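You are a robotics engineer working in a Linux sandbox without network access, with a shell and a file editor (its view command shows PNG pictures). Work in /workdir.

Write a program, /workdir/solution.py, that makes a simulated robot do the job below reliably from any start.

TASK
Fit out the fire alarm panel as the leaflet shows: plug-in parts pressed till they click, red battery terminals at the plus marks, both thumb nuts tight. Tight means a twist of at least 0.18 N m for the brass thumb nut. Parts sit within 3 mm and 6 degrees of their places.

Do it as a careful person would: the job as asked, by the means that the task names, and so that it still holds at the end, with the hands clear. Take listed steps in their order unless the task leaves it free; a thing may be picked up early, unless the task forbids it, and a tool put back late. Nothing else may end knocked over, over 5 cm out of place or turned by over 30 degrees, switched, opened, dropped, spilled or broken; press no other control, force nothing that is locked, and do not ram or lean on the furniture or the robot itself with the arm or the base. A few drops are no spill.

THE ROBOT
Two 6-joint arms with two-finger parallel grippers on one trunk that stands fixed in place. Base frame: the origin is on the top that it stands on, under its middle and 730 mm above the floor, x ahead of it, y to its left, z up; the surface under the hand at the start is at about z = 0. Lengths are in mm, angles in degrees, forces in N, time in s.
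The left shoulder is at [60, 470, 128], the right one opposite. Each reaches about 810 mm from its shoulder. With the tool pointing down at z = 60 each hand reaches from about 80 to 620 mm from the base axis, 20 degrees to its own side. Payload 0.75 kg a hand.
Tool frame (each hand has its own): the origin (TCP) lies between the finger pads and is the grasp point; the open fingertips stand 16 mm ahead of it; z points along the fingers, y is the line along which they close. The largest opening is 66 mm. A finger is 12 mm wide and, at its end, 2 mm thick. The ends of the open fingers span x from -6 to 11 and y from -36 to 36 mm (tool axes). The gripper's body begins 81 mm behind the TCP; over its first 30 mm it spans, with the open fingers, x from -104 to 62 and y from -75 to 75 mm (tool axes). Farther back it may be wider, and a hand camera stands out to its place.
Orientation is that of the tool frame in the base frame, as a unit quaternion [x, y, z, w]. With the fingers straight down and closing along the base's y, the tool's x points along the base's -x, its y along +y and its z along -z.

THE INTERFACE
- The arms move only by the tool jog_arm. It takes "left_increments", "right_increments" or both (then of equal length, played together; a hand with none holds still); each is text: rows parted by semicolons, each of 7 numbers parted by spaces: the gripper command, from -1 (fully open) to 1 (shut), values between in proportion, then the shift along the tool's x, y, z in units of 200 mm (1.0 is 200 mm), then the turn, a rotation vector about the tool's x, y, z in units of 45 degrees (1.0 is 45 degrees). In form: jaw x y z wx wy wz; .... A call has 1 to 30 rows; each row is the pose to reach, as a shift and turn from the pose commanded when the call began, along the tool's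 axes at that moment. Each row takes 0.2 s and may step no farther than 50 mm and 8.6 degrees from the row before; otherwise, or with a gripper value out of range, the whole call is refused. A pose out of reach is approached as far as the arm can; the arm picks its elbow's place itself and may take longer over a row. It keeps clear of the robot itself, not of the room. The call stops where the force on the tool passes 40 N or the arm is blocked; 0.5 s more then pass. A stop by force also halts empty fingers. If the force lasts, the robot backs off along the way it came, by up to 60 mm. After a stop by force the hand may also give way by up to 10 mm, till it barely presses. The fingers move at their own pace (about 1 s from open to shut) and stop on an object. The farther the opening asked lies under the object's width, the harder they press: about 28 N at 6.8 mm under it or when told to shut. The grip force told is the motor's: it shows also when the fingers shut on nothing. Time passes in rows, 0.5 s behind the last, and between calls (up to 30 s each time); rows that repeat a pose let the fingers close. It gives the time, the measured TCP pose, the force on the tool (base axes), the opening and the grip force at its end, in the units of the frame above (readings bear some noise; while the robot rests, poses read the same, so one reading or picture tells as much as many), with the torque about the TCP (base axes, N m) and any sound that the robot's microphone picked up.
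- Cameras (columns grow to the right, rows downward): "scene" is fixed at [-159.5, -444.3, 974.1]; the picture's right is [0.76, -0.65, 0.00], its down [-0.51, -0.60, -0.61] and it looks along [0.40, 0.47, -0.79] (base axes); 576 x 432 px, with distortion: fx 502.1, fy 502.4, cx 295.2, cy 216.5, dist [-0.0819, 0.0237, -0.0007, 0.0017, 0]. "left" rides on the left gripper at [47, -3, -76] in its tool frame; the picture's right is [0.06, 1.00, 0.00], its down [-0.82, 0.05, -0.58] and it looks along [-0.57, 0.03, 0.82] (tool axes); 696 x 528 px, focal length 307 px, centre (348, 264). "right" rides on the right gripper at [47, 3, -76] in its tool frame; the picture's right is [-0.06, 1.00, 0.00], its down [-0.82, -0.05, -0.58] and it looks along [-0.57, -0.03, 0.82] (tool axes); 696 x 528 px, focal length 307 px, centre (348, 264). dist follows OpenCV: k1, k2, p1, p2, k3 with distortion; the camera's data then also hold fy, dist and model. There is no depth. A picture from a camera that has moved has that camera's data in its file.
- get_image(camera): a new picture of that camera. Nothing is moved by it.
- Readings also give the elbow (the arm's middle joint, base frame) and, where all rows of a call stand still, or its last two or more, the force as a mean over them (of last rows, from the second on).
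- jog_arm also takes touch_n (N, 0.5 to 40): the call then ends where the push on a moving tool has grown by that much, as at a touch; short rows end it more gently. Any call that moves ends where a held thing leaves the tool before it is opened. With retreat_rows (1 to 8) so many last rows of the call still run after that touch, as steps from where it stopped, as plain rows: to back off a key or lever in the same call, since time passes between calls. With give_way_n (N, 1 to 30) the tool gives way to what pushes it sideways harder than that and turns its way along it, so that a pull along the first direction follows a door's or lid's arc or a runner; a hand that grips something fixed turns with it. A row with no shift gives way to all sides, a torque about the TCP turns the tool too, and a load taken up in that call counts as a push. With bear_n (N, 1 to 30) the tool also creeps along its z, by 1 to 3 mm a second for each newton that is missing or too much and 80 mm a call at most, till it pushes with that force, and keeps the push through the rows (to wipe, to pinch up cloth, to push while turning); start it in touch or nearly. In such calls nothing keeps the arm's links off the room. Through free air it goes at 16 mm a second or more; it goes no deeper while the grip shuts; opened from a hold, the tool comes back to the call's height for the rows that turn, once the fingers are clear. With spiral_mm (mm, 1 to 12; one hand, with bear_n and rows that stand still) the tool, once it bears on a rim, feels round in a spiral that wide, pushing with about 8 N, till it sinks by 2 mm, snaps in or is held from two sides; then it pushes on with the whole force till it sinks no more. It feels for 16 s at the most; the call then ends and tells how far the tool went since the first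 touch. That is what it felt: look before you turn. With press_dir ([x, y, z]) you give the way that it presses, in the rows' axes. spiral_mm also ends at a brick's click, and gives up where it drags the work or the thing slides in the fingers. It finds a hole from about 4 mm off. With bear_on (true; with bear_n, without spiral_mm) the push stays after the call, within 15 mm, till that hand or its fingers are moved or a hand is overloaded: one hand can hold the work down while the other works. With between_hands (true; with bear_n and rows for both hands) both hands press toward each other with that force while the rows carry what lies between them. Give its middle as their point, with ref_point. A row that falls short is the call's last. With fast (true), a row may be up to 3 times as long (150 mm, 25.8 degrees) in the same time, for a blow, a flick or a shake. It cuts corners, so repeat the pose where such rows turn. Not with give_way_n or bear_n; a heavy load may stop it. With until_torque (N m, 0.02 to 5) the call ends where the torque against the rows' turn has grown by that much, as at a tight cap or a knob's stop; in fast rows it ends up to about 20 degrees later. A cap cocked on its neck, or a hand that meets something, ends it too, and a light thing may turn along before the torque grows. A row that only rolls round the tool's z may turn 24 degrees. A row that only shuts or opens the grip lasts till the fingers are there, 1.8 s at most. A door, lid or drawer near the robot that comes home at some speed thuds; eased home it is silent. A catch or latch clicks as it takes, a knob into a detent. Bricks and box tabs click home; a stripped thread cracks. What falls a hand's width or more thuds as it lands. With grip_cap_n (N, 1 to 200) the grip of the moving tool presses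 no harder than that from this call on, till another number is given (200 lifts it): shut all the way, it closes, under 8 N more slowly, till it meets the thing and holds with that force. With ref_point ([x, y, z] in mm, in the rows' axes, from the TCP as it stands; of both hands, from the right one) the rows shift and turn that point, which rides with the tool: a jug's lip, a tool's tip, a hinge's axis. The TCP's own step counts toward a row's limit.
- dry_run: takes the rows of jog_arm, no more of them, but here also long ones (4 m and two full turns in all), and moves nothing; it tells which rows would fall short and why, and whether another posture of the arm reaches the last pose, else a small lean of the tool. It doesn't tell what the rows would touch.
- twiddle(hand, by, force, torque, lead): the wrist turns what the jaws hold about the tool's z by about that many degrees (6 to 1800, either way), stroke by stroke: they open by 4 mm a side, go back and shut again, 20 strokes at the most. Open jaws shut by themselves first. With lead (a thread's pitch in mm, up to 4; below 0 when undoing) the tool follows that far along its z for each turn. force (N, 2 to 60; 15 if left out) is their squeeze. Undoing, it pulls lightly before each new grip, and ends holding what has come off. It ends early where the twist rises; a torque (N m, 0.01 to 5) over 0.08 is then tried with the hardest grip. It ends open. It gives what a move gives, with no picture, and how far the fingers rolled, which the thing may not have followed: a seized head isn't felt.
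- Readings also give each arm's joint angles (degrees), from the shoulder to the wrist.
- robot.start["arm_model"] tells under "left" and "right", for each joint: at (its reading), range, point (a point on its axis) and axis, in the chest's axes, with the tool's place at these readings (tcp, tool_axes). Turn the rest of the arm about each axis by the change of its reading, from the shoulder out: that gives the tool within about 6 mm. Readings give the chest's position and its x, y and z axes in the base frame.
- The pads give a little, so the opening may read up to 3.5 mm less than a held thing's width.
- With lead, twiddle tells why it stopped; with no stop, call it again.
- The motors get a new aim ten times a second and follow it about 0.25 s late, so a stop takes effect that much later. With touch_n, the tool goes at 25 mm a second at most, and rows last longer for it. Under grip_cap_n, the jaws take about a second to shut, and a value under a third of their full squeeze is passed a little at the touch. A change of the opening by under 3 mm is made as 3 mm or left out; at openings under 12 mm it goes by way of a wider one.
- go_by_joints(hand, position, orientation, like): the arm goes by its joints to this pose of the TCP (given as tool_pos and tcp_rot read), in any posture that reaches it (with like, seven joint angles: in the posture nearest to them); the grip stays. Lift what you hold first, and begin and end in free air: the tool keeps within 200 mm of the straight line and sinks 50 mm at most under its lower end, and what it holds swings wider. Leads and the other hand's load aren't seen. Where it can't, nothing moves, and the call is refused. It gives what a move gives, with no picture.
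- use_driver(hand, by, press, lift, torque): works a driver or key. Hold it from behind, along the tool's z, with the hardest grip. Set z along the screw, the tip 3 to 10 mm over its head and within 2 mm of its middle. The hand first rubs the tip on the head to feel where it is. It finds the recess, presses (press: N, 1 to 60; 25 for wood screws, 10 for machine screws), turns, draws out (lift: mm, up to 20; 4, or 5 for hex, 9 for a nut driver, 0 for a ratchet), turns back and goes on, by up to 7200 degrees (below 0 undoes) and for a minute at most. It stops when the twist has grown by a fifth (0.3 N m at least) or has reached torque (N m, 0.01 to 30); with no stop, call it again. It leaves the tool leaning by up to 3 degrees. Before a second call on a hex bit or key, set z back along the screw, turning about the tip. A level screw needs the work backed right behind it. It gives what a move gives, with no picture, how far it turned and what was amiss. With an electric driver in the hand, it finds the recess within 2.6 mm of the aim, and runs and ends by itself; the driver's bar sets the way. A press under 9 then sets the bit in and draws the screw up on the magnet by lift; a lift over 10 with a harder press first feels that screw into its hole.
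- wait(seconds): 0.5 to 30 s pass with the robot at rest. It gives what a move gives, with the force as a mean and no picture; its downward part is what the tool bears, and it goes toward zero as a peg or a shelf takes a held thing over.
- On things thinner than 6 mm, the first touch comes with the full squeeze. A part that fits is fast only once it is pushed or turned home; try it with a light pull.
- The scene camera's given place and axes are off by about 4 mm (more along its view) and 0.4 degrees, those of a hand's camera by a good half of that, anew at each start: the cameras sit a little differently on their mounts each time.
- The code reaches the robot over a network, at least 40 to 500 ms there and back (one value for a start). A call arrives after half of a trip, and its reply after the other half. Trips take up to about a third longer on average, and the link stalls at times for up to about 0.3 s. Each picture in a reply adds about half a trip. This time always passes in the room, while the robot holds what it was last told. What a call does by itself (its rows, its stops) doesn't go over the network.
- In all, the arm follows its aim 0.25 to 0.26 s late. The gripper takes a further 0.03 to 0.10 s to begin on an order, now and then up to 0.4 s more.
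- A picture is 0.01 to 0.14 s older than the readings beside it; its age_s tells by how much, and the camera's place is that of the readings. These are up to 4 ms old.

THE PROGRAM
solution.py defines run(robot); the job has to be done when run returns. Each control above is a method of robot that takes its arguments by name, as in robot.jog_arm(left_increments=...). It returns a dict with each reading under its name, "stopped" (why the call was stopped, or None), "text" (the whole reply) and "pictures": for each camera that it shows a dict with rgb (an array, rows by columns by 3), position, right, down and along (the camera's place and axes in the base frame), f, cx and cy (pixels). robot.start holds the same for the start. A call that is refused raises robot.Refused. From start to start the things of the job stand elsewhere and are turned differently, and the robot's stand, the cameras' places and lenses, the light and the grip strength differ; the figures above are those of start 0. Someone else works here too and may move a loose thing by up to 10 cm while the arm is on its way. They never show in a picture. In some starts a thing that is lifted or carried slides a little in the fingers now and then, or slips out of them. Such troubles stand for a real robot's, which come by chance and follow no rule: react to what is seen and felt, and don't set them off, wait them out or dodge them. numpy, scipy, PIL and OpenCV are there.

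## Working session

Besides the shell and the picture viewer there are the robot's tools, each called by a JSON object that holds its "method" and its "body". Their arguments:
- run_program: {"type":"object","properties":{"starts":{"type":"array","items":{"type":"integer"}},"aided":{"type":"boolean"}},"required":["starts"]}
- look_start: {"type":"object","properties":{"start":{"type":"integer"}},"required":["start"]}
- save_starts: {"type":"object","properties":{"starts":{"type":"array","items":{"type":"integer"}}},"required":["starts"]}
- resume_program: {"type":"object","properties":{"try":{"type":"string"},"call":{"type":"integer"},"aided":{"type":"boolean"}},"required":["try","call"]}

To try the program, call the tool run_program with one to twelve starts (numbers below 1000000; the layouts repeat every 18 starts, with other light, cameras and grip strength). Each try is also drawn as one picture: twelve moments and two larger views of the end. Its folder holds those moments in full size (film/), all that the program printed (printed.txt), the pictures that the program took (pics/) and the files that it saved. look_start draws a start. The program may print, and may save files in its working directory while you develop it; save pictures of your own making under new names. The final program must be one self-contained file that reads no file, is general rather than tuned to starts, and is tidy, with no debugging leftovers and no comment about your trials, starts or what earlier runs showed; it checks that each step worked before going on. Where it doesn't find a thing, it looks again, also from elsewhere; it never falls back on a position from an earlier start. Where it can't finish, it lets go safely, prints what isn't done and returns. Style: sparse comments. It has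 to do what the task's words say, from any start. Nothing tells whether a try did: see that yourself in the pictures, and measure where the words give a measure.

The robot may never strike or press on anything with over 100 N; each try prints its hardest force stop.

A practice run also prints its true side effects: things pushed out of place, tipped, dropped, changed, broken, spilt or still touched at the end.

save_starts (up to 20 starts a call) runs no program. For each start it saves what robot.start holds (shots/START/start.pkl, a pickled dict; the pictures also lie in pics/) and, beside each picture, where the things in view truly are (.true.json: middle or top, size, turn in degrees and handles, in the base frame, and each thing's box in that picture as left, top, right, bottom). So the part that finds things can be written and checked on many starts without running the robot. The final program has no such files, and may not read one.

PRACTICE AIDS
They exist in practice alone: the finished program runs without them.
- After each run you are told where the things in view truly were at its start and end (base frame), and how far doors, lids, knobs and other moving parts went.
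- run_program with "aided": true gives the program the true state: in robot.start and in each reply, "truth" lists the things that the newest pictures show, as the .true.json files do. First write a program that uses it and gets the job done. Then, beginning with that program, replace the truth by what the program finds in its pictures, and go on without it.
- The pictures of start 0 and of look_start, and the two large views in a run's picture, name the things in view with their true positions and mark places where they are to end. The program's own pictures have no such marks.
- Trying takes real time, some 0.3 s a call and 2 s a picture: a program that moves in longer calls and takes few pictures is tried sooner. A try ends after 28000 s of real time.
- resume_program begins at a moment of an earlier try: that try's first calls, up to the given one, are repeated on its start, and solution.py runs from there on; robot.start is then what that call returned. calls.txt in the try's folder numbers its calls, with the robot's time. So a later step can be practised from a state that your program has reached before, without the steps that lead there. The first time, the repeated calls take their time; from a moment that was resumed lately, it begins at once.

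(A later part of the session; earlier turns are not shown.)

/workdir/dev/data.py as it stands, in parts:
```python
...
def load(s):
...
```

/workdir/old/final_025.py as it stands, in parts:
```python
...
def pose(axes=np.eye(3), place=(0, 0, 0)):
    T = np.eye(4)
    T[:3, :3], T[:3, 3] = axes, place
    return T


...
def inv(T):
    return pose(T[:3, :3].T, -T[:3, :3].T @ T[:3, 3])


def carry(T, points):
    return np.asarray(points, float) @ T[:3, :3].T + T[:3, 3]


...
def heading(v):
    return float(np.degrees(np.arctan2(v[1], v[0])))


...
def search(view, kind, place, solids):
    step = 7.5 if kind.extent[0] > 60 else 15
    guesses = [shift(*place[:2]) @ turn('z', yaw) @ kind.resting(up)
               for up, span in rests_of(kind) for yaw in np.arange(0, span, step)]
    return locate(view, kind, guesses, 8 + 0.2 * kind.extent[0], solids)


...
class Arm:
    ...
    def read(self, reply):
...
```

View /tmp/hand0.png

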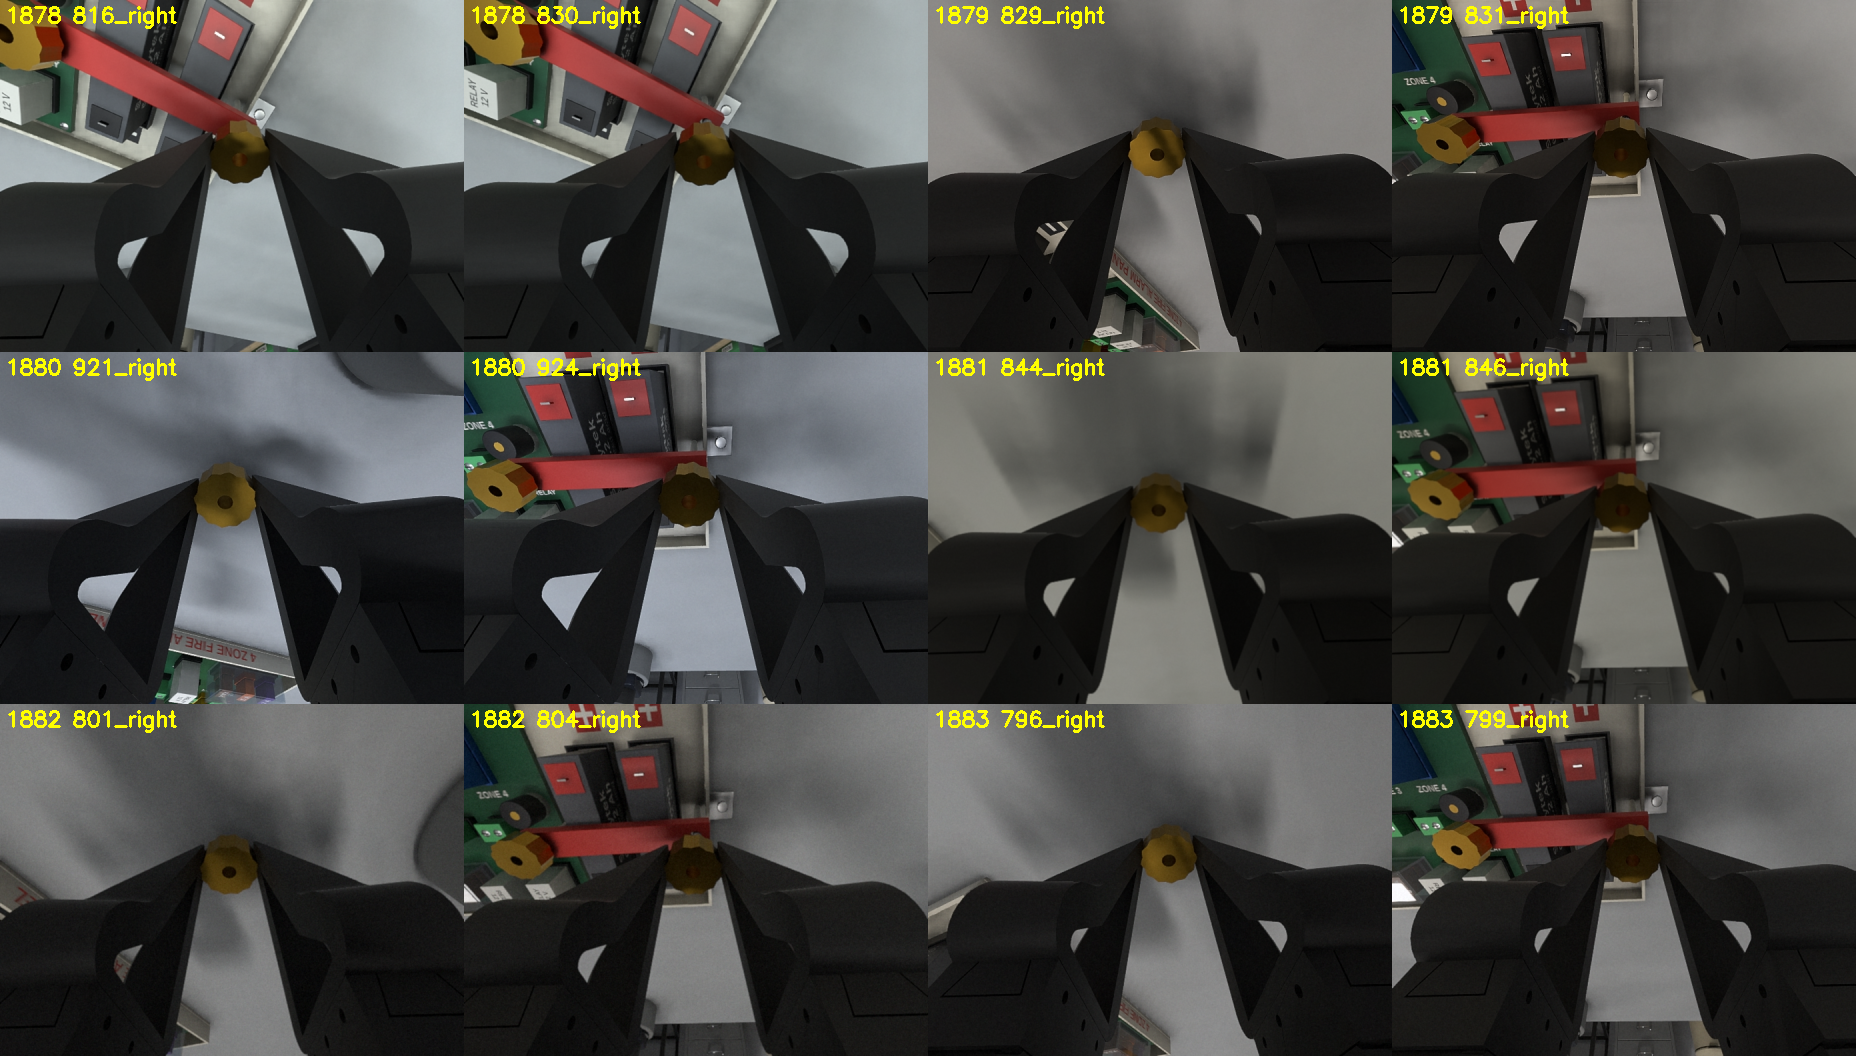

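View /tmp/hand1.png

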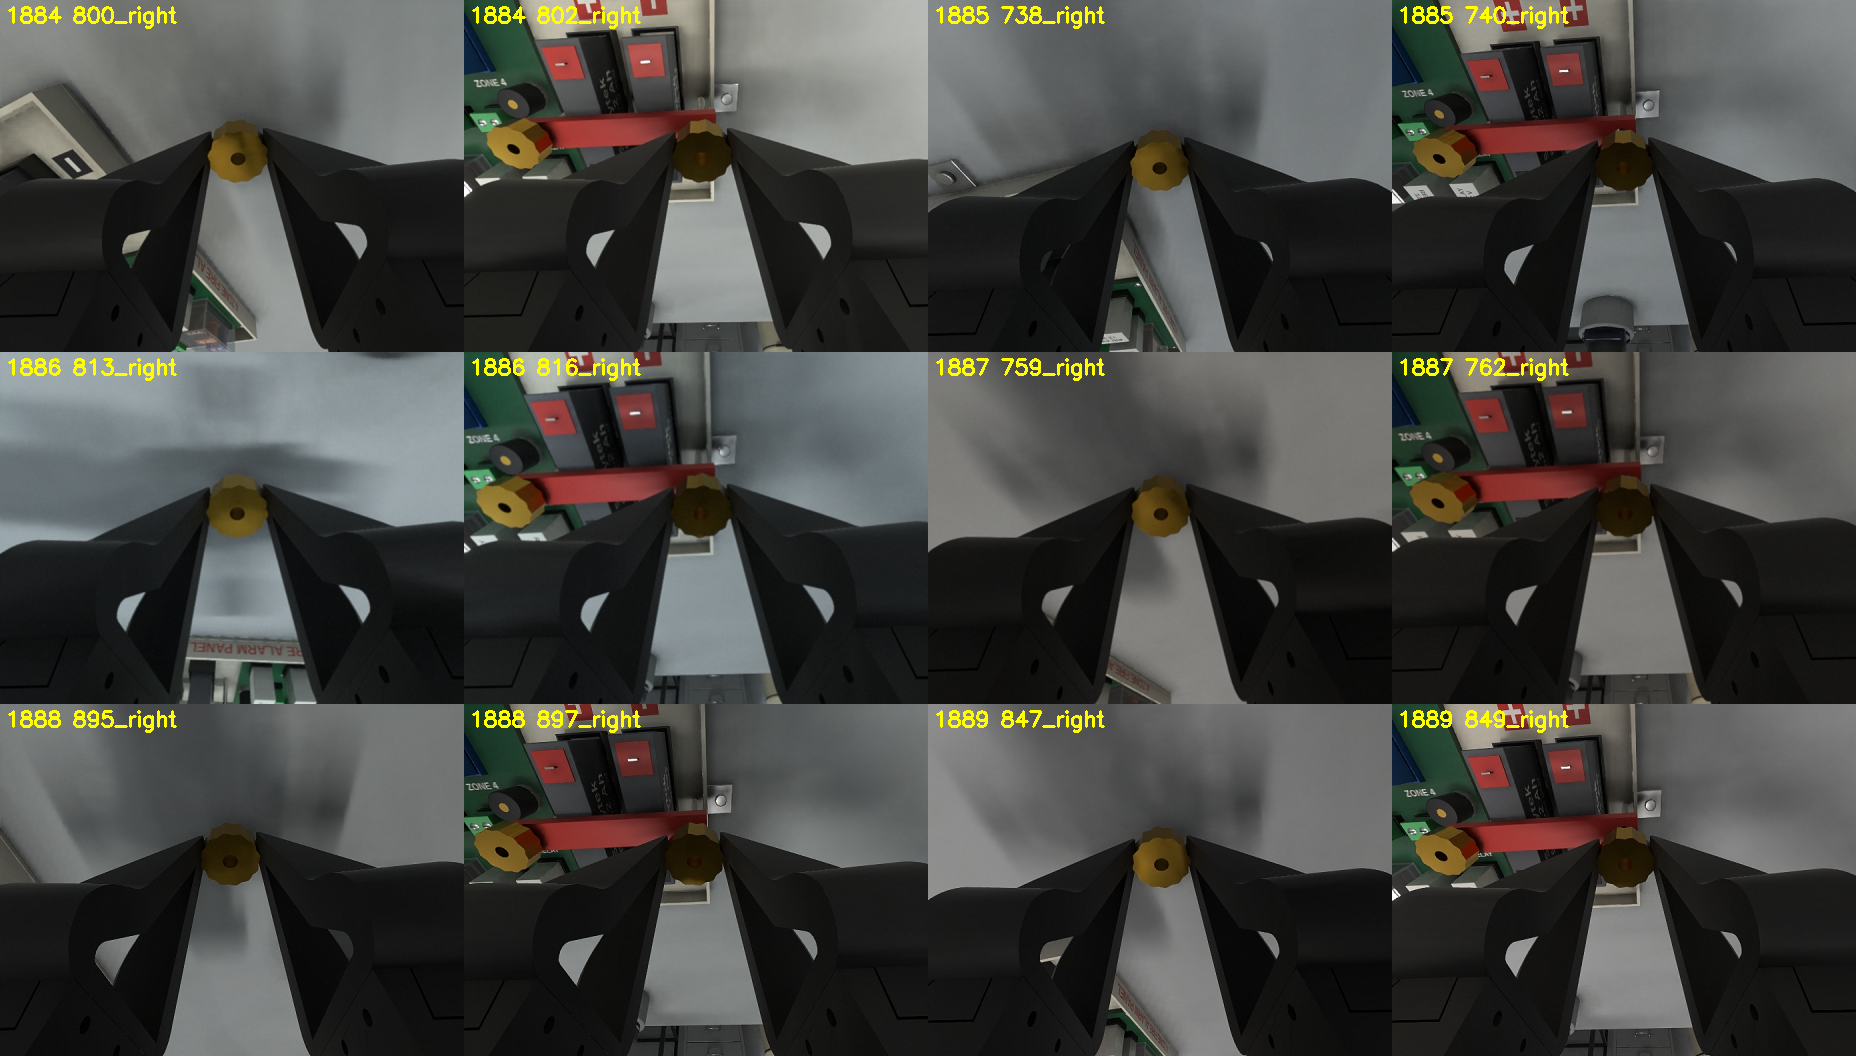

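```bash
cd /workdir && python3 - <<'EOF'
import glob, cv2, numpy as np
def pics(s): return sorted(glob.glob('runs/025_start%d/pics/*.png' % s), key=lambda p: int(p.split('/')[-1].split('_')[0]))
def tile(p, label):
    im = cv2.resize(cv2.imread(p), (464, 352), interpolation=cv2.INTER_AREA)
    cv2.putText(im, label + ' ' + p.split('/')[-1][:-4], (5, 22), 0, 0.7, (0, 255, 255), 2); return im
tiles = [tile(pics(s)[-1], str(s)) for s in (1879, 1881, 1883, 1884)]
tiles += [tile(p, '1878') for p in (pics(1878)[-6], pics(1878)[-7])]
tiles += [tile(sorted(glob.glob('runs/025_start%d/film/*.png' % s))[k], str(s)) for s, k in ((1887, -2), (1887, -3))]
tiles += [tile(p, '1887') for p in (pics(1887)[-6], pics(1887)[-7])]
tiles += [tile(sorted(glob.glob('runs/025_start%d/film/*.png' % s))[k], str(s)) for s, k in ((1889, -2), (1889, -3))]
cv2.imwrite('/tmp/m.png', np.vstack([np.hstack(tiles[i:i + 4]) for i in range(0, 12, 4)]))
for s in (1881, 1883): print(s, [p.split('/')[-1][:-4] for p in pics(s)][40:90])
EOF
head -5 runs/025_start1881/calls.txt
```

```text
1881 ['211_left', '220_left', '228_left', '236_left', '240_left', '242_left', '257_left', '264_left', '271_left', '278_left', '286_left', '290_left', '292_left', '305_left', '310_left', '318_left', '324_left', '332_left', '337_left', '339_left', '353_left', '360_left', '370_right', '374_right', '376_right', '390_right', '406_right', '421_right', '439_right', '447_right', '451_right', '453_right', '465_left', '472_left', '479_left', '483_left', '485_left', '498_left', '505_left', '512_left', '516_left', '518_left', '531_left', '537_left', '544_left', '548_left', '551_left', '564_left', '571_left', '578_left']
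1883 ['198_left', '205_left', '212_left', '217_left', '219_left', '231_left', '237_left', '246_left', '250_left', '252_left', '265_left', '271_left', '279_left', '283_left', '285_left', '296_left', '302_left', '311_left', '317_left', '327_right', '332_right', '334_right', '349_right', '365_right', '379_right', '398_right', '407_right', '412_right', '414_right', '428_left', '434_left', '441_left', '445_left', '448_left', '460_left', '466_left', '475_left', '481_left', '488_left', '492_left', '494_left', '508_left', '514_left', '522_left', '526_left', '528_left', '541_left', '548_left', '555_left', '559_left']
1 3.4 s jog_arm
2 5.6 s jog_arm
3 5.9 s get_image
4 8.2 s jog_arm
5 8.5 s get_image
```

View /tmp/m.png

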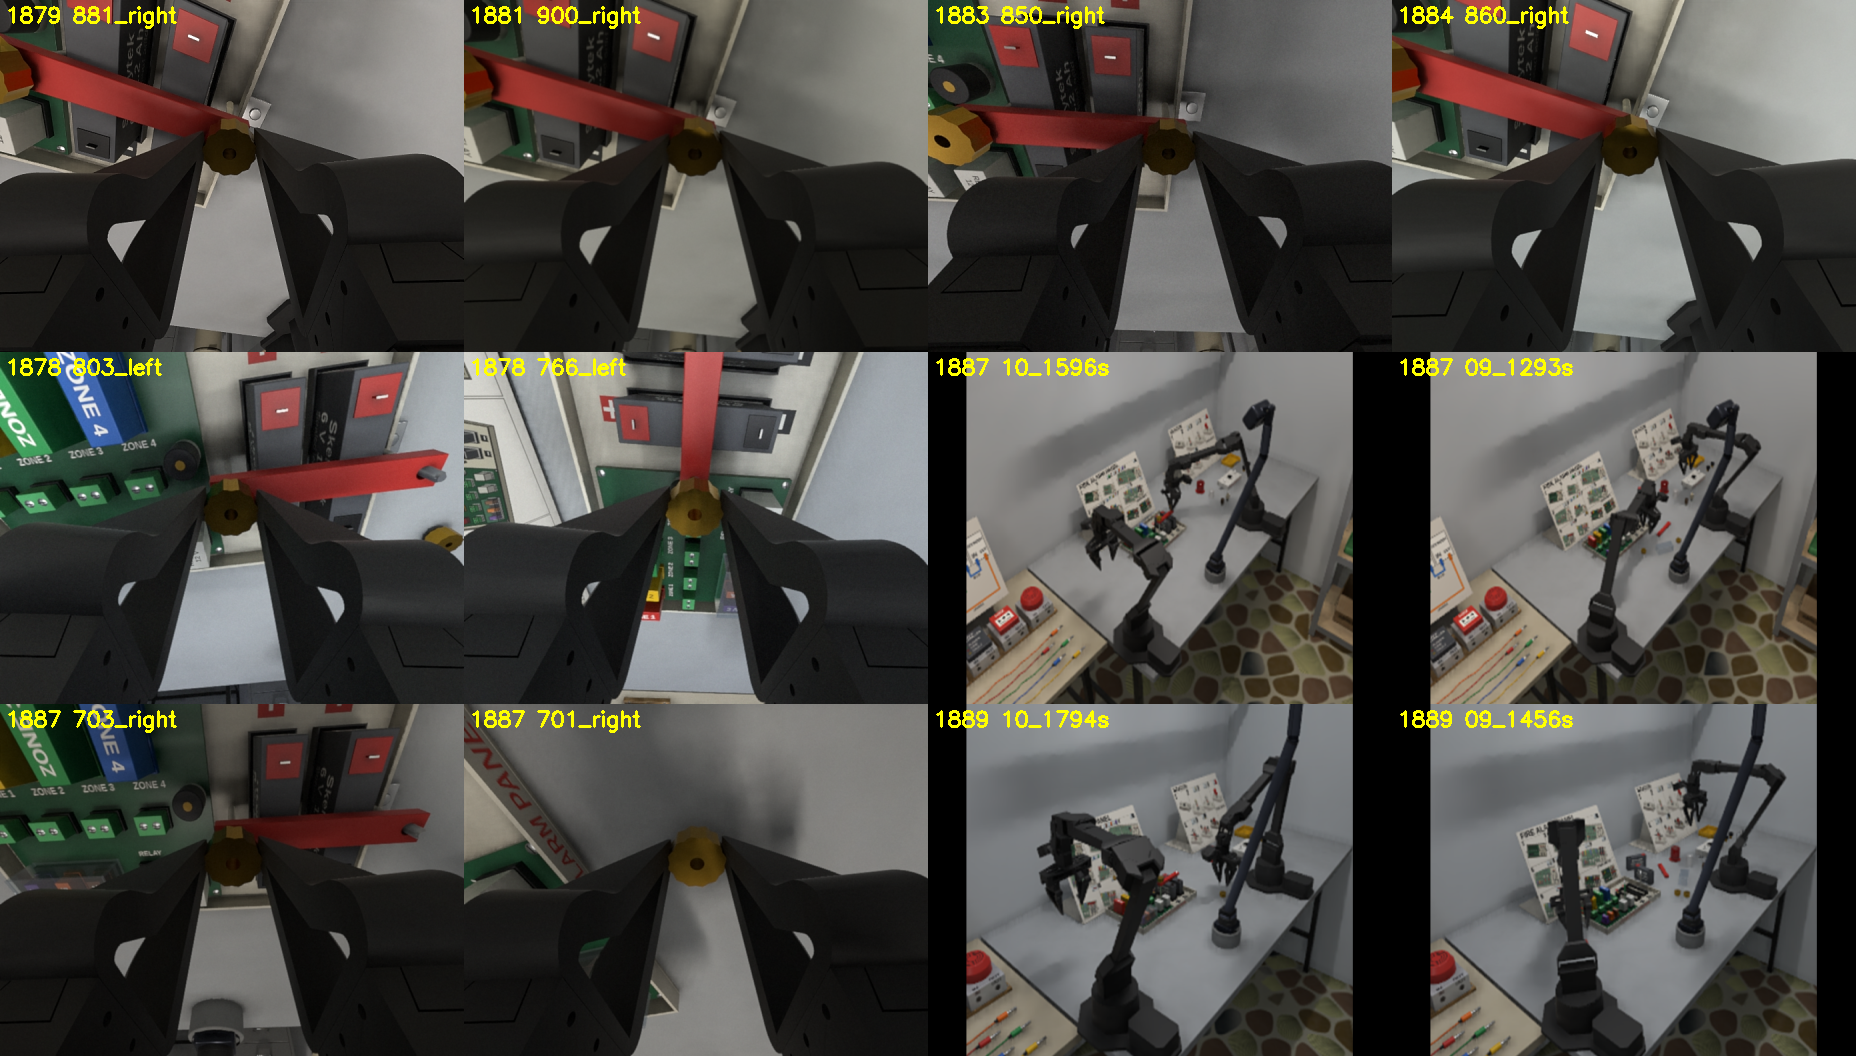

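```bash
cd /workdir && python3 - <<'EOF'
import glob, cv2, numpy as np
def tile(s, n):
    p = glob.glob('runs/025_start%d/pics/%d_*.png' % (s, n))[0]
    im = cv2.imread(p)[110:350, 228:468]; im = np.clip((im / 255.0) ** 0.6 * 270, 0, 255).astype(np.uint8)
    im = cv2.resize(im, (400, 400), interpolation=cv2.INTER_CUBIC)
    cv2.putText(im, '%d %d' % (s, n), (5, 22), 0, 0.7, (0, 255, 255), 2); return im
rows = [[tile(1881, n) for n in (370, 374, 376, 390)], [tile(1881, n) for n in (421, 447, 451, 453)],
        [tile(1883, n) for n in (327, 332, 334, 349)], [tile(1883, n) for n in (379, 407, 412, 414)]]
cv2.imwrite('/tmp/m.png', np.vstack([np.hstack(r) for r in rows]))
EOF
sed -n 374,392p runs/025_start1881/calls.txt | tr '\n' ';'; echo; sed -n 453,466p runs/025_start1881/calls.txt | tr '\n' ';'; echo; grep -n -A70 "PLAN buzzer.*True" runs/022_start1871/log.txt | cut -c1-170 | grep -v "way\|TEXT" | head -70
```

```text
374 918.0 s jog_arm;375 918.9 s jog_arm;376 919.2 s get_image;377 921.3 s jog_arm;378 922.7 s jog_arm;379 924.9 s jog_arm;380 941.8 s jog_arm;381 943.6 s jog_arm;382 944.8 s jog_arm;383 946.0 s jog_arm;384 947.8 s jog_arm;385 949.1 s jog_arm;386 950.3 s jog_arm;387 952.1 s jog_arm;388 955.9 s jog_arm;389 957.1 s jog_arm;390 958.0 s jog_arm;391 959.2 s jog_arm;392 960.5 s jog_arm;
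453 1090.1 s jog_arm;454 1091.2 s jog_arm;455 1098.1 s jog_arm;456 1099.3 s jog_arm;457 1099.7 s get_image;458 1102.0 s jog_arm;459 1103.5 s jog_arm;460 1104.6 s jog_arm;461 1105.8 s jog_arm;462 1107.4 s jog_arm;463 1114.0 s jog_arm;464 1114.2 s get_image;465 1118.1 s jog_arm;466 1119.5 s jog_arm;
328:861/354 PLAN buzzer left cost 0.1 22.0 36.0 [130. 339.  13.] (0, 0, 1) -> [ 12.  -20.    9.8] True [18. 23. 99. -1. 57.  7.] [ 60.  50.  47.  -1.  81. -60.]
330-872/357    hover 64 0.76 [ 1.54  0.77 -0.65  0.02  0.44 -0.38]
331-875/358       settle [ 0.74  0.37  0.4   0.07 -0.03  0.25]
332-875/358    at grip [ 0.74  0.37  0.4   0.07 -0.03  0.25] [1.4  0.09 1.1 ]
333-877/359    gap 20.2 22.0
334-878/361    in hand 65 0.83 [-0.31  0.49 -0.13  0.48  1.16  0.02] 0.97
336-887/364    alike 66
337-887/364    panel 66 left 0.69 905 1 doubt 0.8 tool [-0.89  1.22  0.8  -0.29  0.17  0.04]
338-889/365       settle [-2.75  0.26 -9.63  0.91  0.57 -0.6 ]
339-890/366       settle [ 0.42 -0.01 -2.65  0.16  0.01  0.31]
340-890/366    above [-0.43 -0.02 11.16 -0.16 -0.01 -0.31] [-0.19  0.8   1.7 ]
341-892/367    bears [ 0.4  -1.37 -1.   -0.38 -0.14 -0.3 ] [-1.38  3.61 11.9 ] 
342-893/368    press 11 [ 0.26 -1.32 -1.05 -0.48 -0.15 -0.29] [-1.97  4.11 11.7 ] 
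343-894/369    press 15 [ 0.2  -0.98 -1.33 -0.54 -0.24 -0.3 ] [ 2.77 -4.32 15.1 ] 
344-895/370    press 19 [ 0.03 -0.51 -1.71 -0.42 -0.18 -0.42] [-3.18  3.22 16.8 ] 
345-896/371    press 23 [-0.   -0.42 -1.94 -0.11  0.   -0.42] [ 1.8  -0.11 19.9 ] 
346-898/372    press 27 [ 0.21 -0.65 -1.99 -0.36 -0.14 -0.41] [ 1.86 -5.41 33.1 ] 
347-899/373    press 30 [ 0.24 -0.56 -1.91 -0.25 -0.13 -0.43] [-2.07  4.01 24.6 ] 
348-900/374    press 33 [ 0.25 -0.7  -2.   -0.45 -0.2  -0.41] [ 1.49 -1.51 31.3 ] 
349-900/374    AGAIN buzzer
350-906/378    alike 67
351-906/378    panel 67 left 0.74 904 1 doubt 0.8 tool [-0.52  1.19  0.86 -0.29  0.19  0.05]
352-907/379       settle [-1.6  -0.62 -1.72  0.15  0.12 -0.08]
353-908/380       settle [-0.57  0.27 -1.12  0.31  0.21  0.26]
354-908/380    above [ 0.6  -0.32  9.63 -0.31 -0.21 -0.26] [ 2.09 -1.71  1.3 ]
355-910/381    bears [-0.2  -2.51 -1.57 -0.77 -0.43 -0.4 ] [-1.68  3.71 10.2 ] 
357-927/382    SPIRAL [ 0.29 -2.1  -1.6  -0.55  0.75 -0.94] [-6.17  3.84  6.6 ] 
358-929/383    press 11 [ 0.18 -2.39 -1.71 -0.62  0.71 -1.64] [ 0.09 -2.   15.7 ] 
359-930/384    press 15 [ 0.06 -2.22 -1.78 -0.43  0.83 -1.54] [-2.37  3.82 11.4 ] 
360-931/385    press 19 [ 0.09 -2.42 -1.9  -0.62  0.83 -1.49] [ 1.58 -2.61 18.2 ] 
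361-932/386    press 23 [-0.07 -2.26 -1.97 -0.64  0.81 -1.44] [-0.49  1.4  21.  ] 
362-933/387    press 27 [ 0.1  -2.38 -1.93 -0.66  0.81 -1.49] [ 3.07 -5.02 28.8 ] 
363-934/388    press 30 [ 0.08 -2.26 -2.   -0.55  0.87 -1.49] [-3.17  4.22 25.2 ] 
364-936/389    stopped: stopped in row 5 (left hand): the force on the tool passed its limit at 44 N (the readings are from after the stop); the commanded pose is now the
365-936/389 TROUBLE the left arm was stopped in row 5 (left hand): the force on the tool passed its limit at 44 N (the readings are from after the stop); the commanded po
367-947/394    alike 68
368-949/395       settle [1.13 3.3  0.21 0.42 0.03 0.75]
369-950/396       settle [-0.31  0.04 -0.58 -0.22 -0.02 -0.12]
370-951/397    put [ 0.12  0.69 -1.52  0.22  0.1   0.22] [-0.2 -0.5  2.6]
371:955/400 PLAN buzzer left cost 0.2 22.0 36.0 [130. 339.  13.] (0, 0, 1) -> [ 12.  -20.    9.8] True [18. 23. 99. -1. 57. 37.] [ 60.  50.  47.  -1.  81. -60.]
373-958/402    hover 69 0.78 [-1.39  0.44 -0.76 -0.29  0.13  0.32]
374-961/403       settle [ 1.58 -0.82  0.5  -0.2  -0.43  0.15]
375-962/404       settle [-0.38 -1.09  0.9   0.03  0.05 -0.14]
376-962/404    at grip [-0.38 -1.09  0.9   0.03  0.05 -0.14] [ 1.1  -0.71  0.9 ]
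377-964/405    gap 19.8 22.0
378-964/407    in hand 70 0.80 [ 0.01  0.52 -0.44  0.46  1.72 -0.02] 0.92
380-976/410    alike 71
381-976/410    panel 71 left 0.67 879 1 doubt 0.8 tool [-0.68  1.2   0.5  -0.35  0.16  0.03]
382-977/411       settle [ -3.42  -0.36 -13.26   0.95   0.47  -0.41]
383-978/412       settle [-1.07  1.32 -3.7   0.51  0.36 -0.26]
384-978/412    above [ 1.13 -1.41 12.21 -0.52 -0.36  0.26] [-0.4 -0.1  1.4]
385-980/413    bears [ 0.97 -1.82  2.2  -0.54 -0.32  0.28] [-2.57  5.02 11.2 ] 
386-981/414    press 11 [-0.21 -0.04 -1.   -0.23 -0.14 -0.13] [0.  0.1 3.8] 
388-983/415    press 15 [ 0.37 -0.53 -2.4  -0.42 -0.26 -0.11] [ 5.55 -7.14 17.1 ] SNAP
389-984/416    press 19 [ 0.44 -0.38 -2.25 -0.19 -0.18 -0.12] [-3.28  3.72 16.  ] SNAP
390-988/419 PLAN relay right cost 1.5 28.0 42.0 [-239.97  124.86   10.5 ] (0, 1, 0) -> [-220.  139.    0.] False [ 81.  37.  84.  29.  32. 126.] [  71.   45.   77.   67. 
393-1007/424    hover 72 0.82 [-0.63 -0.13 -1.5   0.16  0.02 -0.57]
394-1011/425       settle [-0.52 -0.07 -0.84 -0.09 -0.03  0.07]
395-1011/425    at grip [-0.52 -0.07 -0.84 -0.09 -0.03  0.07] [ 0.4 -0.   0.1]
396-1012/426    gap 26.9 28.0
398-1023/430    in hand 73 0.95 [ 0.05  0.06  0.43 -0.    2.08 -0.01] 0.97
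399-1026/431       settle [-0.22 -0.96 -0.36 -0.11  0.08  0.22]
400-1027/432    put [ 0.27  0.37 -0.46 -0.14 -0.46 -0.12] [0.  0.  1.9]
401-1030/435 PLAN relay left cost 0.2 21.0 35.0 [-220.  139.   18.] (0, 0, 1) -> [-58.  -13.    9.8] True [ 82.   8. 120.  -1.  50. -59.] [66. 40. 65. -1. 73. 66.]
404-1046/439    hover 74 0.79 [ 1.72  0.04  1.01 -0.18  0.3   0.38]
405-1051/440       settle [ 0.78 -0.95  0.39 -0.17 -0.13  0.35]
406-1051/440    at grip [ 0.78 -0.95  0.39 -0.17 -0.13  0.35] [-0.61 -0.8   0.6 ]
407-1052/441    gap 19.8 21.0
408-1053/443    in hand 75 0.82 [-1.09  0.2   2.26 -0.34  0.85  0.04] 0.93
410-1063/446    alike 76
```

View /tmp/m.png

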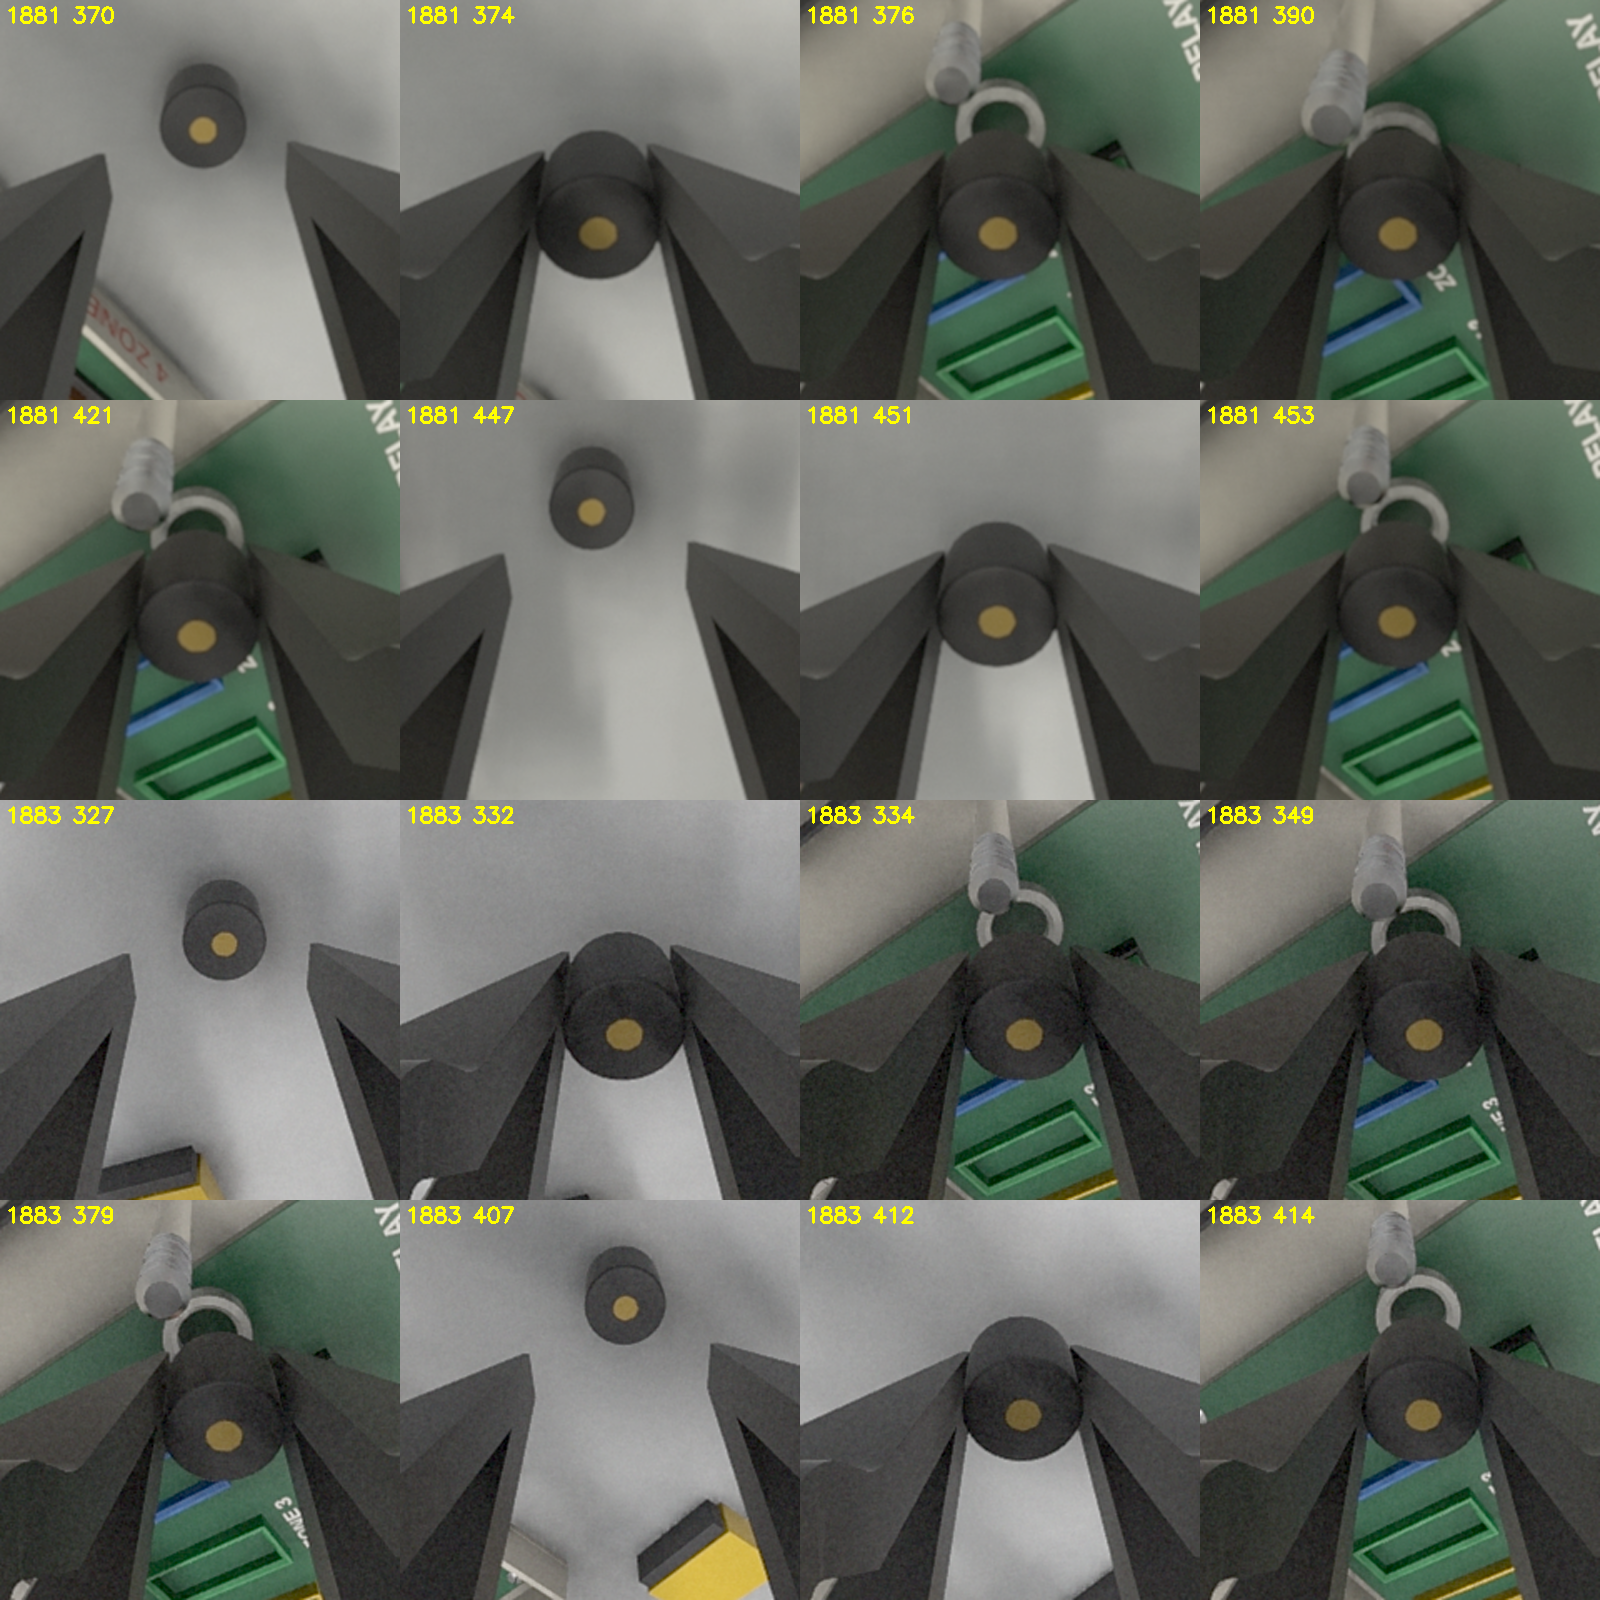

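```bash
cd /workdir && cat > dev/t_buzz.py <<'EOF'
import sys, glob, re, pickle, os, numpy as np
sys.path.insert(0, '.'); 
import importlib.util
spec = importlib.util.spec_from_file_location('S', 'old/final_025.py'); S = importlib.util.module_from_spec(spec); spec.loader.exec_module(S)
rows = []
for d in sorted(glob.glob('runs/01[7-9]_*') + glob.glob('runs/02[0-3]_*')):
    if not os.path.exists(d + '/dbg.pkl') or not os.path.exists(d + '/log.txt'): continue
    L = open(d + '/log.txt').read().split('\n'); D = None
    for i, l in enumerate(L):
        if 'PLAN buzzer' in l and ' True ' in l:
            seg = []
            for m in L[i + 1:]:
                if ' PLAN ' in m: break
                seg.append(m)
            pan = [m for m in seg if ' panel ' in m]; hand = [m for m in seg if 'in hand' in m]
            if not pan or not hand: continue
            D = D or pickle.load(open(d + '/dbg.pkl', 'rb'))
            p = D['pics'][int(pan[0].split()[2])]; held = D['pics'][int(hand[0].split()[3])]['held'][1]
            tool = p['camera'] @ S.inv(p['mount'])
            yaw = S.heading(tool[:3, 0]); 
            seated = S.pose(tool[:3, :3], (0, 0, 0)); seated[:3, 3] = np.array([12, -20, 9.8]) - S.carry(seated, held[:3, 3])
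            stud = S.carry(S.inv(seated), (0, -50, 74))
            press = [m for m in seg if ' press ' in m]; first = next((m.split()[2] for m in press if 'SNAP' in m), '-')
            rows.append((stud[1], '%s %-5s yaw %4.0f stud %s tips %.1f again %d snap %s' % (d[5:], l.split()[3], yaw, stud.round(1), held[2, 3] - 16, sum('AGAIN' in m for m in seg), first)))
for _, r in sorted(rows): print(r)
EOF
python3 dev/t_buzz.py | cut -c1-110; grep -n "TEXT" runs/022_start1871/log.txt | awk -F'[:/]' '$2>860 && $2<990' | cut -c1-250
```

```text
020_start1846 right yaw  150 stud [ -1.9 -31.8 -37.6] tips 10.7 again 0 snap -
018_start1839 right yaw -120 stud [ 31.1  -5.4 -39.5] tips 10.0 again 0 snap 15
020_start1846 right yaw -120 stud [ 31.8  -5.2 -39.2] tips 10.1 again 0 snap 19
023_start1826 right yaw -120 stud [ 32.1  -5.2 -39.9] tips 9.5 again 0 snap 15
018_start1833 right yaw -120 stud [ 31.5  -5.2 -39.1] tips 9.9 again 0 snap 19
020_start1843 right yaw -120 stud [ 31.9  -5.1 -40.4] tips 8.9 again 0 snap 19
020_start1847 right yaw -120 stud [ 31.4  -5.1 -42.4] tips 7.3 again 0 snap 15
023_start1819 right yaw -120 stud [ 30.8  -5.  -38.8] tips 10.9 again 0 snap 19
017_start1825 right yaw -121 stud [ 33.1  -4.7 -38. ] tips 10.8 again 0 snap 15
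017_start1828 right yaw -120 stud [ 34.   -4.7 -39.5] tips 8.9 again 0 snap 11
017_start1829 right yaw -120 stud [ 34.   -4.7 -41.8] tips 6.2 again 0 snap 15
022_start1875 right yaw -120 stud [ 30.6  -4.6 -38.6] tips 10.7 again 0 snap 15
022_start1866 right yaw -120 stud [ 31.9  -4.6 -37.7] tips 11.2 again 0 snap 19
021_start1864 right yaw -120 stud [ 31.2  -4.6 -39.1] tips 10.3 again 0 snap 15
017_start1822 right yaw -120 stud [ 34.5  -4.5 -40.8] tips 7.0 again 0 snap 19
020_start1844 right yaw -120 stud [ 30.7  -4.5 -38. ] tips 11.6 again 0 snap 19
023_start1825 right yaw -120 stud [ 33.1  -4.4 -38.3] tips 11.4 again 0 snap 19
017_start1823 right yaw -120 stud [ 32.8  -4.4 -38. ] tips 10.3 again 0 snap 19
021_start1861 right yaw -120 stud [ 31.1  -4.4 -38.3] tips 11.1 again 0 snap 19
021_start1857 right yaw -120 stud [ 31.7  -4.4 -39.8] tips 9.3 again 0 snap 19
022_start1869 right yaw -120 stud [ 31.6  -4.4 -37.7] tips 11.6 again 0 snap 15
017_start1827 right yaw -120 stud [ 34.2  -4.3 -37. ] tips 11.4 again 0 snap 15
021_start1859 right yaw -120 stud [ 30.2  -4.3 -40.2] tips 9.8 again 0 snap 19
021_start1858 right yaw -120 stud [ 31.5  -4.3 -40. ] tips 9.1 again 0 snap 15
018_start1830 right yaw -120 stud [ 31.1  -4.2 -39.9] tips 10.0 again 0 snap 15
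023_start1823 right yaw -120 stud [ 30.8  -4.2 -39.3] tips 10.4 again 0 snap 15
017_start1820 right yaw -120 stud [ 24.7  -4.1 -43.6] tips 9.4 again 0 snap 19
017_start1821 right yaw -120 stud [ 32.3  -4.1 -38.9] tips 9.5 again 0 snap 19
017_start1826 right yaw -120 stud [ 34.7  -4.1 -38.9] tips 9.3 again 0 snap 11
022_start1877 right yaw -120 stud [ 33.3  -4.  -38.3] tips 11.5 again 0 snap 19
023_start1827 right yaw -120 stud [ 31.8  -4.  -38. ] tips 11.5 again 0 snap 15
017_start1819 right yaw -120 stud [ 34.5  -4.  -40.7] tips 7.7 again 0 snap 19
022_start1873 right yaw -120 stud [ 32.1  -4.  -35.9] tips 13.9 again 0 snap 15
023_start1820 right yaw -120 stud [ 22.1  -4.  -41.6] tips 12.2 again 0 snap 19
021_start1862 right yaw -120 stud [ 30.9  -4.  -39.7] tips 9.5 again 0 snap 19
021_start1856 right yaw -121 stud [ 19.7  -4.  -45.3] tips 8.3 again 0 snap 19
022_start1874 right yaw -121 stud [ 22.3  -4.  -45.3] tips 8.3 again 0 snap 11
023_start1822 right yaw -120 stud [ 32.6  -4.  -36.8] tips 12.8 again 0 snap 15
018_start1832 right yaw -120 stud [ 31.8  -3.9 -38. ] tips 10.9 again 0 snap 19
018_start1841 right yaw -120 stud [ 29.2  -3.9 -39.5] tips 10.5 again 0 snap 19
021_start1865 right yaw -121 stud [ 30.3  -3.9 -42.2] tips 7.3 again 0 snap 19
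021_start1855 right yaw -120 stud [ 31.7  -3.9 -39.6] tips 9.5 again 0 snap 19
020_start1851 right yaw -120 stud [ 32.   -3.8 -38.6] tips 11.0 again 0 snap 15
022_start1868 right yaw -120 stud [ 32.1  -3.6 -40.2] tips 9.0 again 0 snap 19
018_start1837 right yaw -120 stud [ 31.   -3.6 -35.4] tips 14.5 again 0 snap 19
018_start1838 right yaw -120 stud [ 20.5  -3.6 -43.2] tips 10.6 again 0 snap 19
021_start1863 right yaw -120 stud [ 31.6  -3.6 -39.8] tips 9.6 again 0 snap 19
018_start1840 right yaw -120 stud [ 32.5  -3.6 -42. ] tips 7.1 again 2 snap 27
023_start1821 right yaw -120 stud [ 32.9  -3.4 -37.5] tips 11.0 again 0 snap 23
020_start1844 right yaw -120 stud [ 30.8  -3.3 -41.8] tips 7.6 again 4 snap -
023_start1818 left  yaw   60 stud [-32.3   3.9 -37.1] tips 9.7 again 0 snap 19
023_start1824 left  yaw   60 stud [-32.5   4.2 -35.8] tips 10.5 again 0 snap 19
022_start1867 left  yaw   60 stud [-32.1   4.6 -35.5] tips 11.6 again 0 snap 19
017_start1818 left  yaw   60 stud [-30.8   4.7 -38.2] tips 10.3 again 0 snap 15
018_start1836 left  yaw   60 stud [-32.3   4.8 -35.4] tips 11.1 again 0 snap 19
022_start1871 left  yaw   60 stud [-31.4   5.  -40.2] tips 8.3 again 1 snap -
022_start1871 left  yaw   60 stud [-29.8   5.  -38.8] tips 9.3 again 0 snap 15
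020_start1849 left  yaw   60 stud [-32.3   5.1 -37.5] tips 9.4 again 0 snap 19
022_start1872 left  yaw   60 stud [-32.6   5.1 -33.7] tips 13.1 again 0 snap 15
017_start1824 left  yaw   60 stud [-30.2   5.1 -38.3] tips 10.1 again 0 snap 19
020_start1853 left  yaw   60 stud [-28.9   5.2 -37.5] tips 10.6 again 0 snap 15
021_start1854 left  yaw   60 stud [-32.8   5.4 -33.6] tips 13.1 again 0 snap 19
021_start1860 left  yaw   60 stud [-31.8   5.5 -37.3] tips 9.8 again 0 snap 19
018_start1834 left  yaw   60 stud [-31.9   5.5 -37. ] tips 10.0 again 0 snap 15
020_start1842 left  yaw   60 stud [-33.8   5.5 -36.2] tips 10.2 again 0 snap 19
022_start1870 left  yaw   60 stud [-31.8   5.6 -36.7] tips 10.3 again 0 snap 19
018_start1831 left  yaw   60 stud [-33.5   5.7 -37.5] tips 9.6 again 0 snap 19
018_start1835 left  yaw   60 stud [-29.    5.8 -39.6] tips 8.8 again 0 snap 19
356:927/382    TEXT ['the left tool went since the first touch: [0.8, 0.1, -0.1]']
387:983/415    TEXT ['heard: snap']
```

```bash
cd /workdir && cat > dev/t_tips.py <<'EOF'
import sys, glob, re, pickle, os, collections, numpy as np
import importlib.util
spec = importlib.util.spec_from_file_location('S', 'old/final_025.py'); S = importlib.util.module_from_spec(spec); spec.loader.exec_module(S)
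rows = collections.defaultdict(list)
for d in sorted(glob.glob('runs/01[8-9]_*') + glob.glob('runs/02[0-3]_*')):
    if not os.path.exists(d + '/dbg.pkl') or not os.path.exists(d + '/log.txt'): continue
    L = open(d + '/log.txt').read().split('\n'); D = pickle.load(open(d + '/dbg.pkl', 'rb'))
    for i, l in enumerate(L):
        if ' PLAN ' in l and ' True ' in l:
            name = re.search(r'PLAN (.*?) (left|right)', l).group(1).split()[-1]
            seg = []
            for m in L[i + 1:]:
                if ' PLAN ' in m: break
                seg.append(m)
            hand = [m for m in seg if 'in hand' in m]
            if not hand or not any(' press ' in m for m in seg) or name in ('battery', 'bar', 'nut'): continue
            held = D['pics'][int(hand[0].split()[3])]['held'][1]
            rows[name].append((S.carry(S.inv(held), S.TIP)[2], sum('AGAIN' in m for m in seg), d[5:]))
for name, r in rows.items():
    t = np.array([x[0] for x in r])
    print(name, len(r), 'tips pct', np.percentile(t, [0, 5, 25, 50, 75, 95, 100]).round(1), 'AGAIN:', [(round(float(a), 1), b, c[-4:]) for a, b, c in r if b])
EOF
python3 dev/t_tips.py
```

```text
plug 184 tips pct [ 5.4  7.7  9.6 10.4 11.  12.2 12.7] AGAIN: [(5.4, 4, '1877')]
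fuse 164 tips pct [ 6.5  8.8 10.  11.1 12.1 13.2 14.9] AGAIN: [(9.1, 1, '1820'), (9.4, 1, '1823')]
buzzer 55 tips pct [ 7.1  7.5  9.4 10.2 11.1 13.1 14.4] AGAIN: [(7.1, 2, '1840'), (7.6, 4, '1844'), (8.3, 1, '1871')]
relay 106 tips pct [12.1 14.8 15.7 16.5 17.4 18.2 18.9] AGAIN: [(13.2, 2, '1824')]
module 172 tips pct [16.3 18.5 19.4 20.1 20.8 21.8 23. ] AGAIN: [(20.5, 1, '1831'), (19.0, 1, '1837'), (21.5, 1, '1862'), (19.7, 1, '1874')]
cover 47 tips pct [ 6.3  7.6 10.2 11.3 12.3 17.1 38.7] AGAIN: [(12.8, 1, '1834'), (10.9, 1, '1849'), (9.3, 1, '1862'), (10.0, 1, '1869'), (11.3, 3, '1871'), (38.7, 4, '1818')]
```

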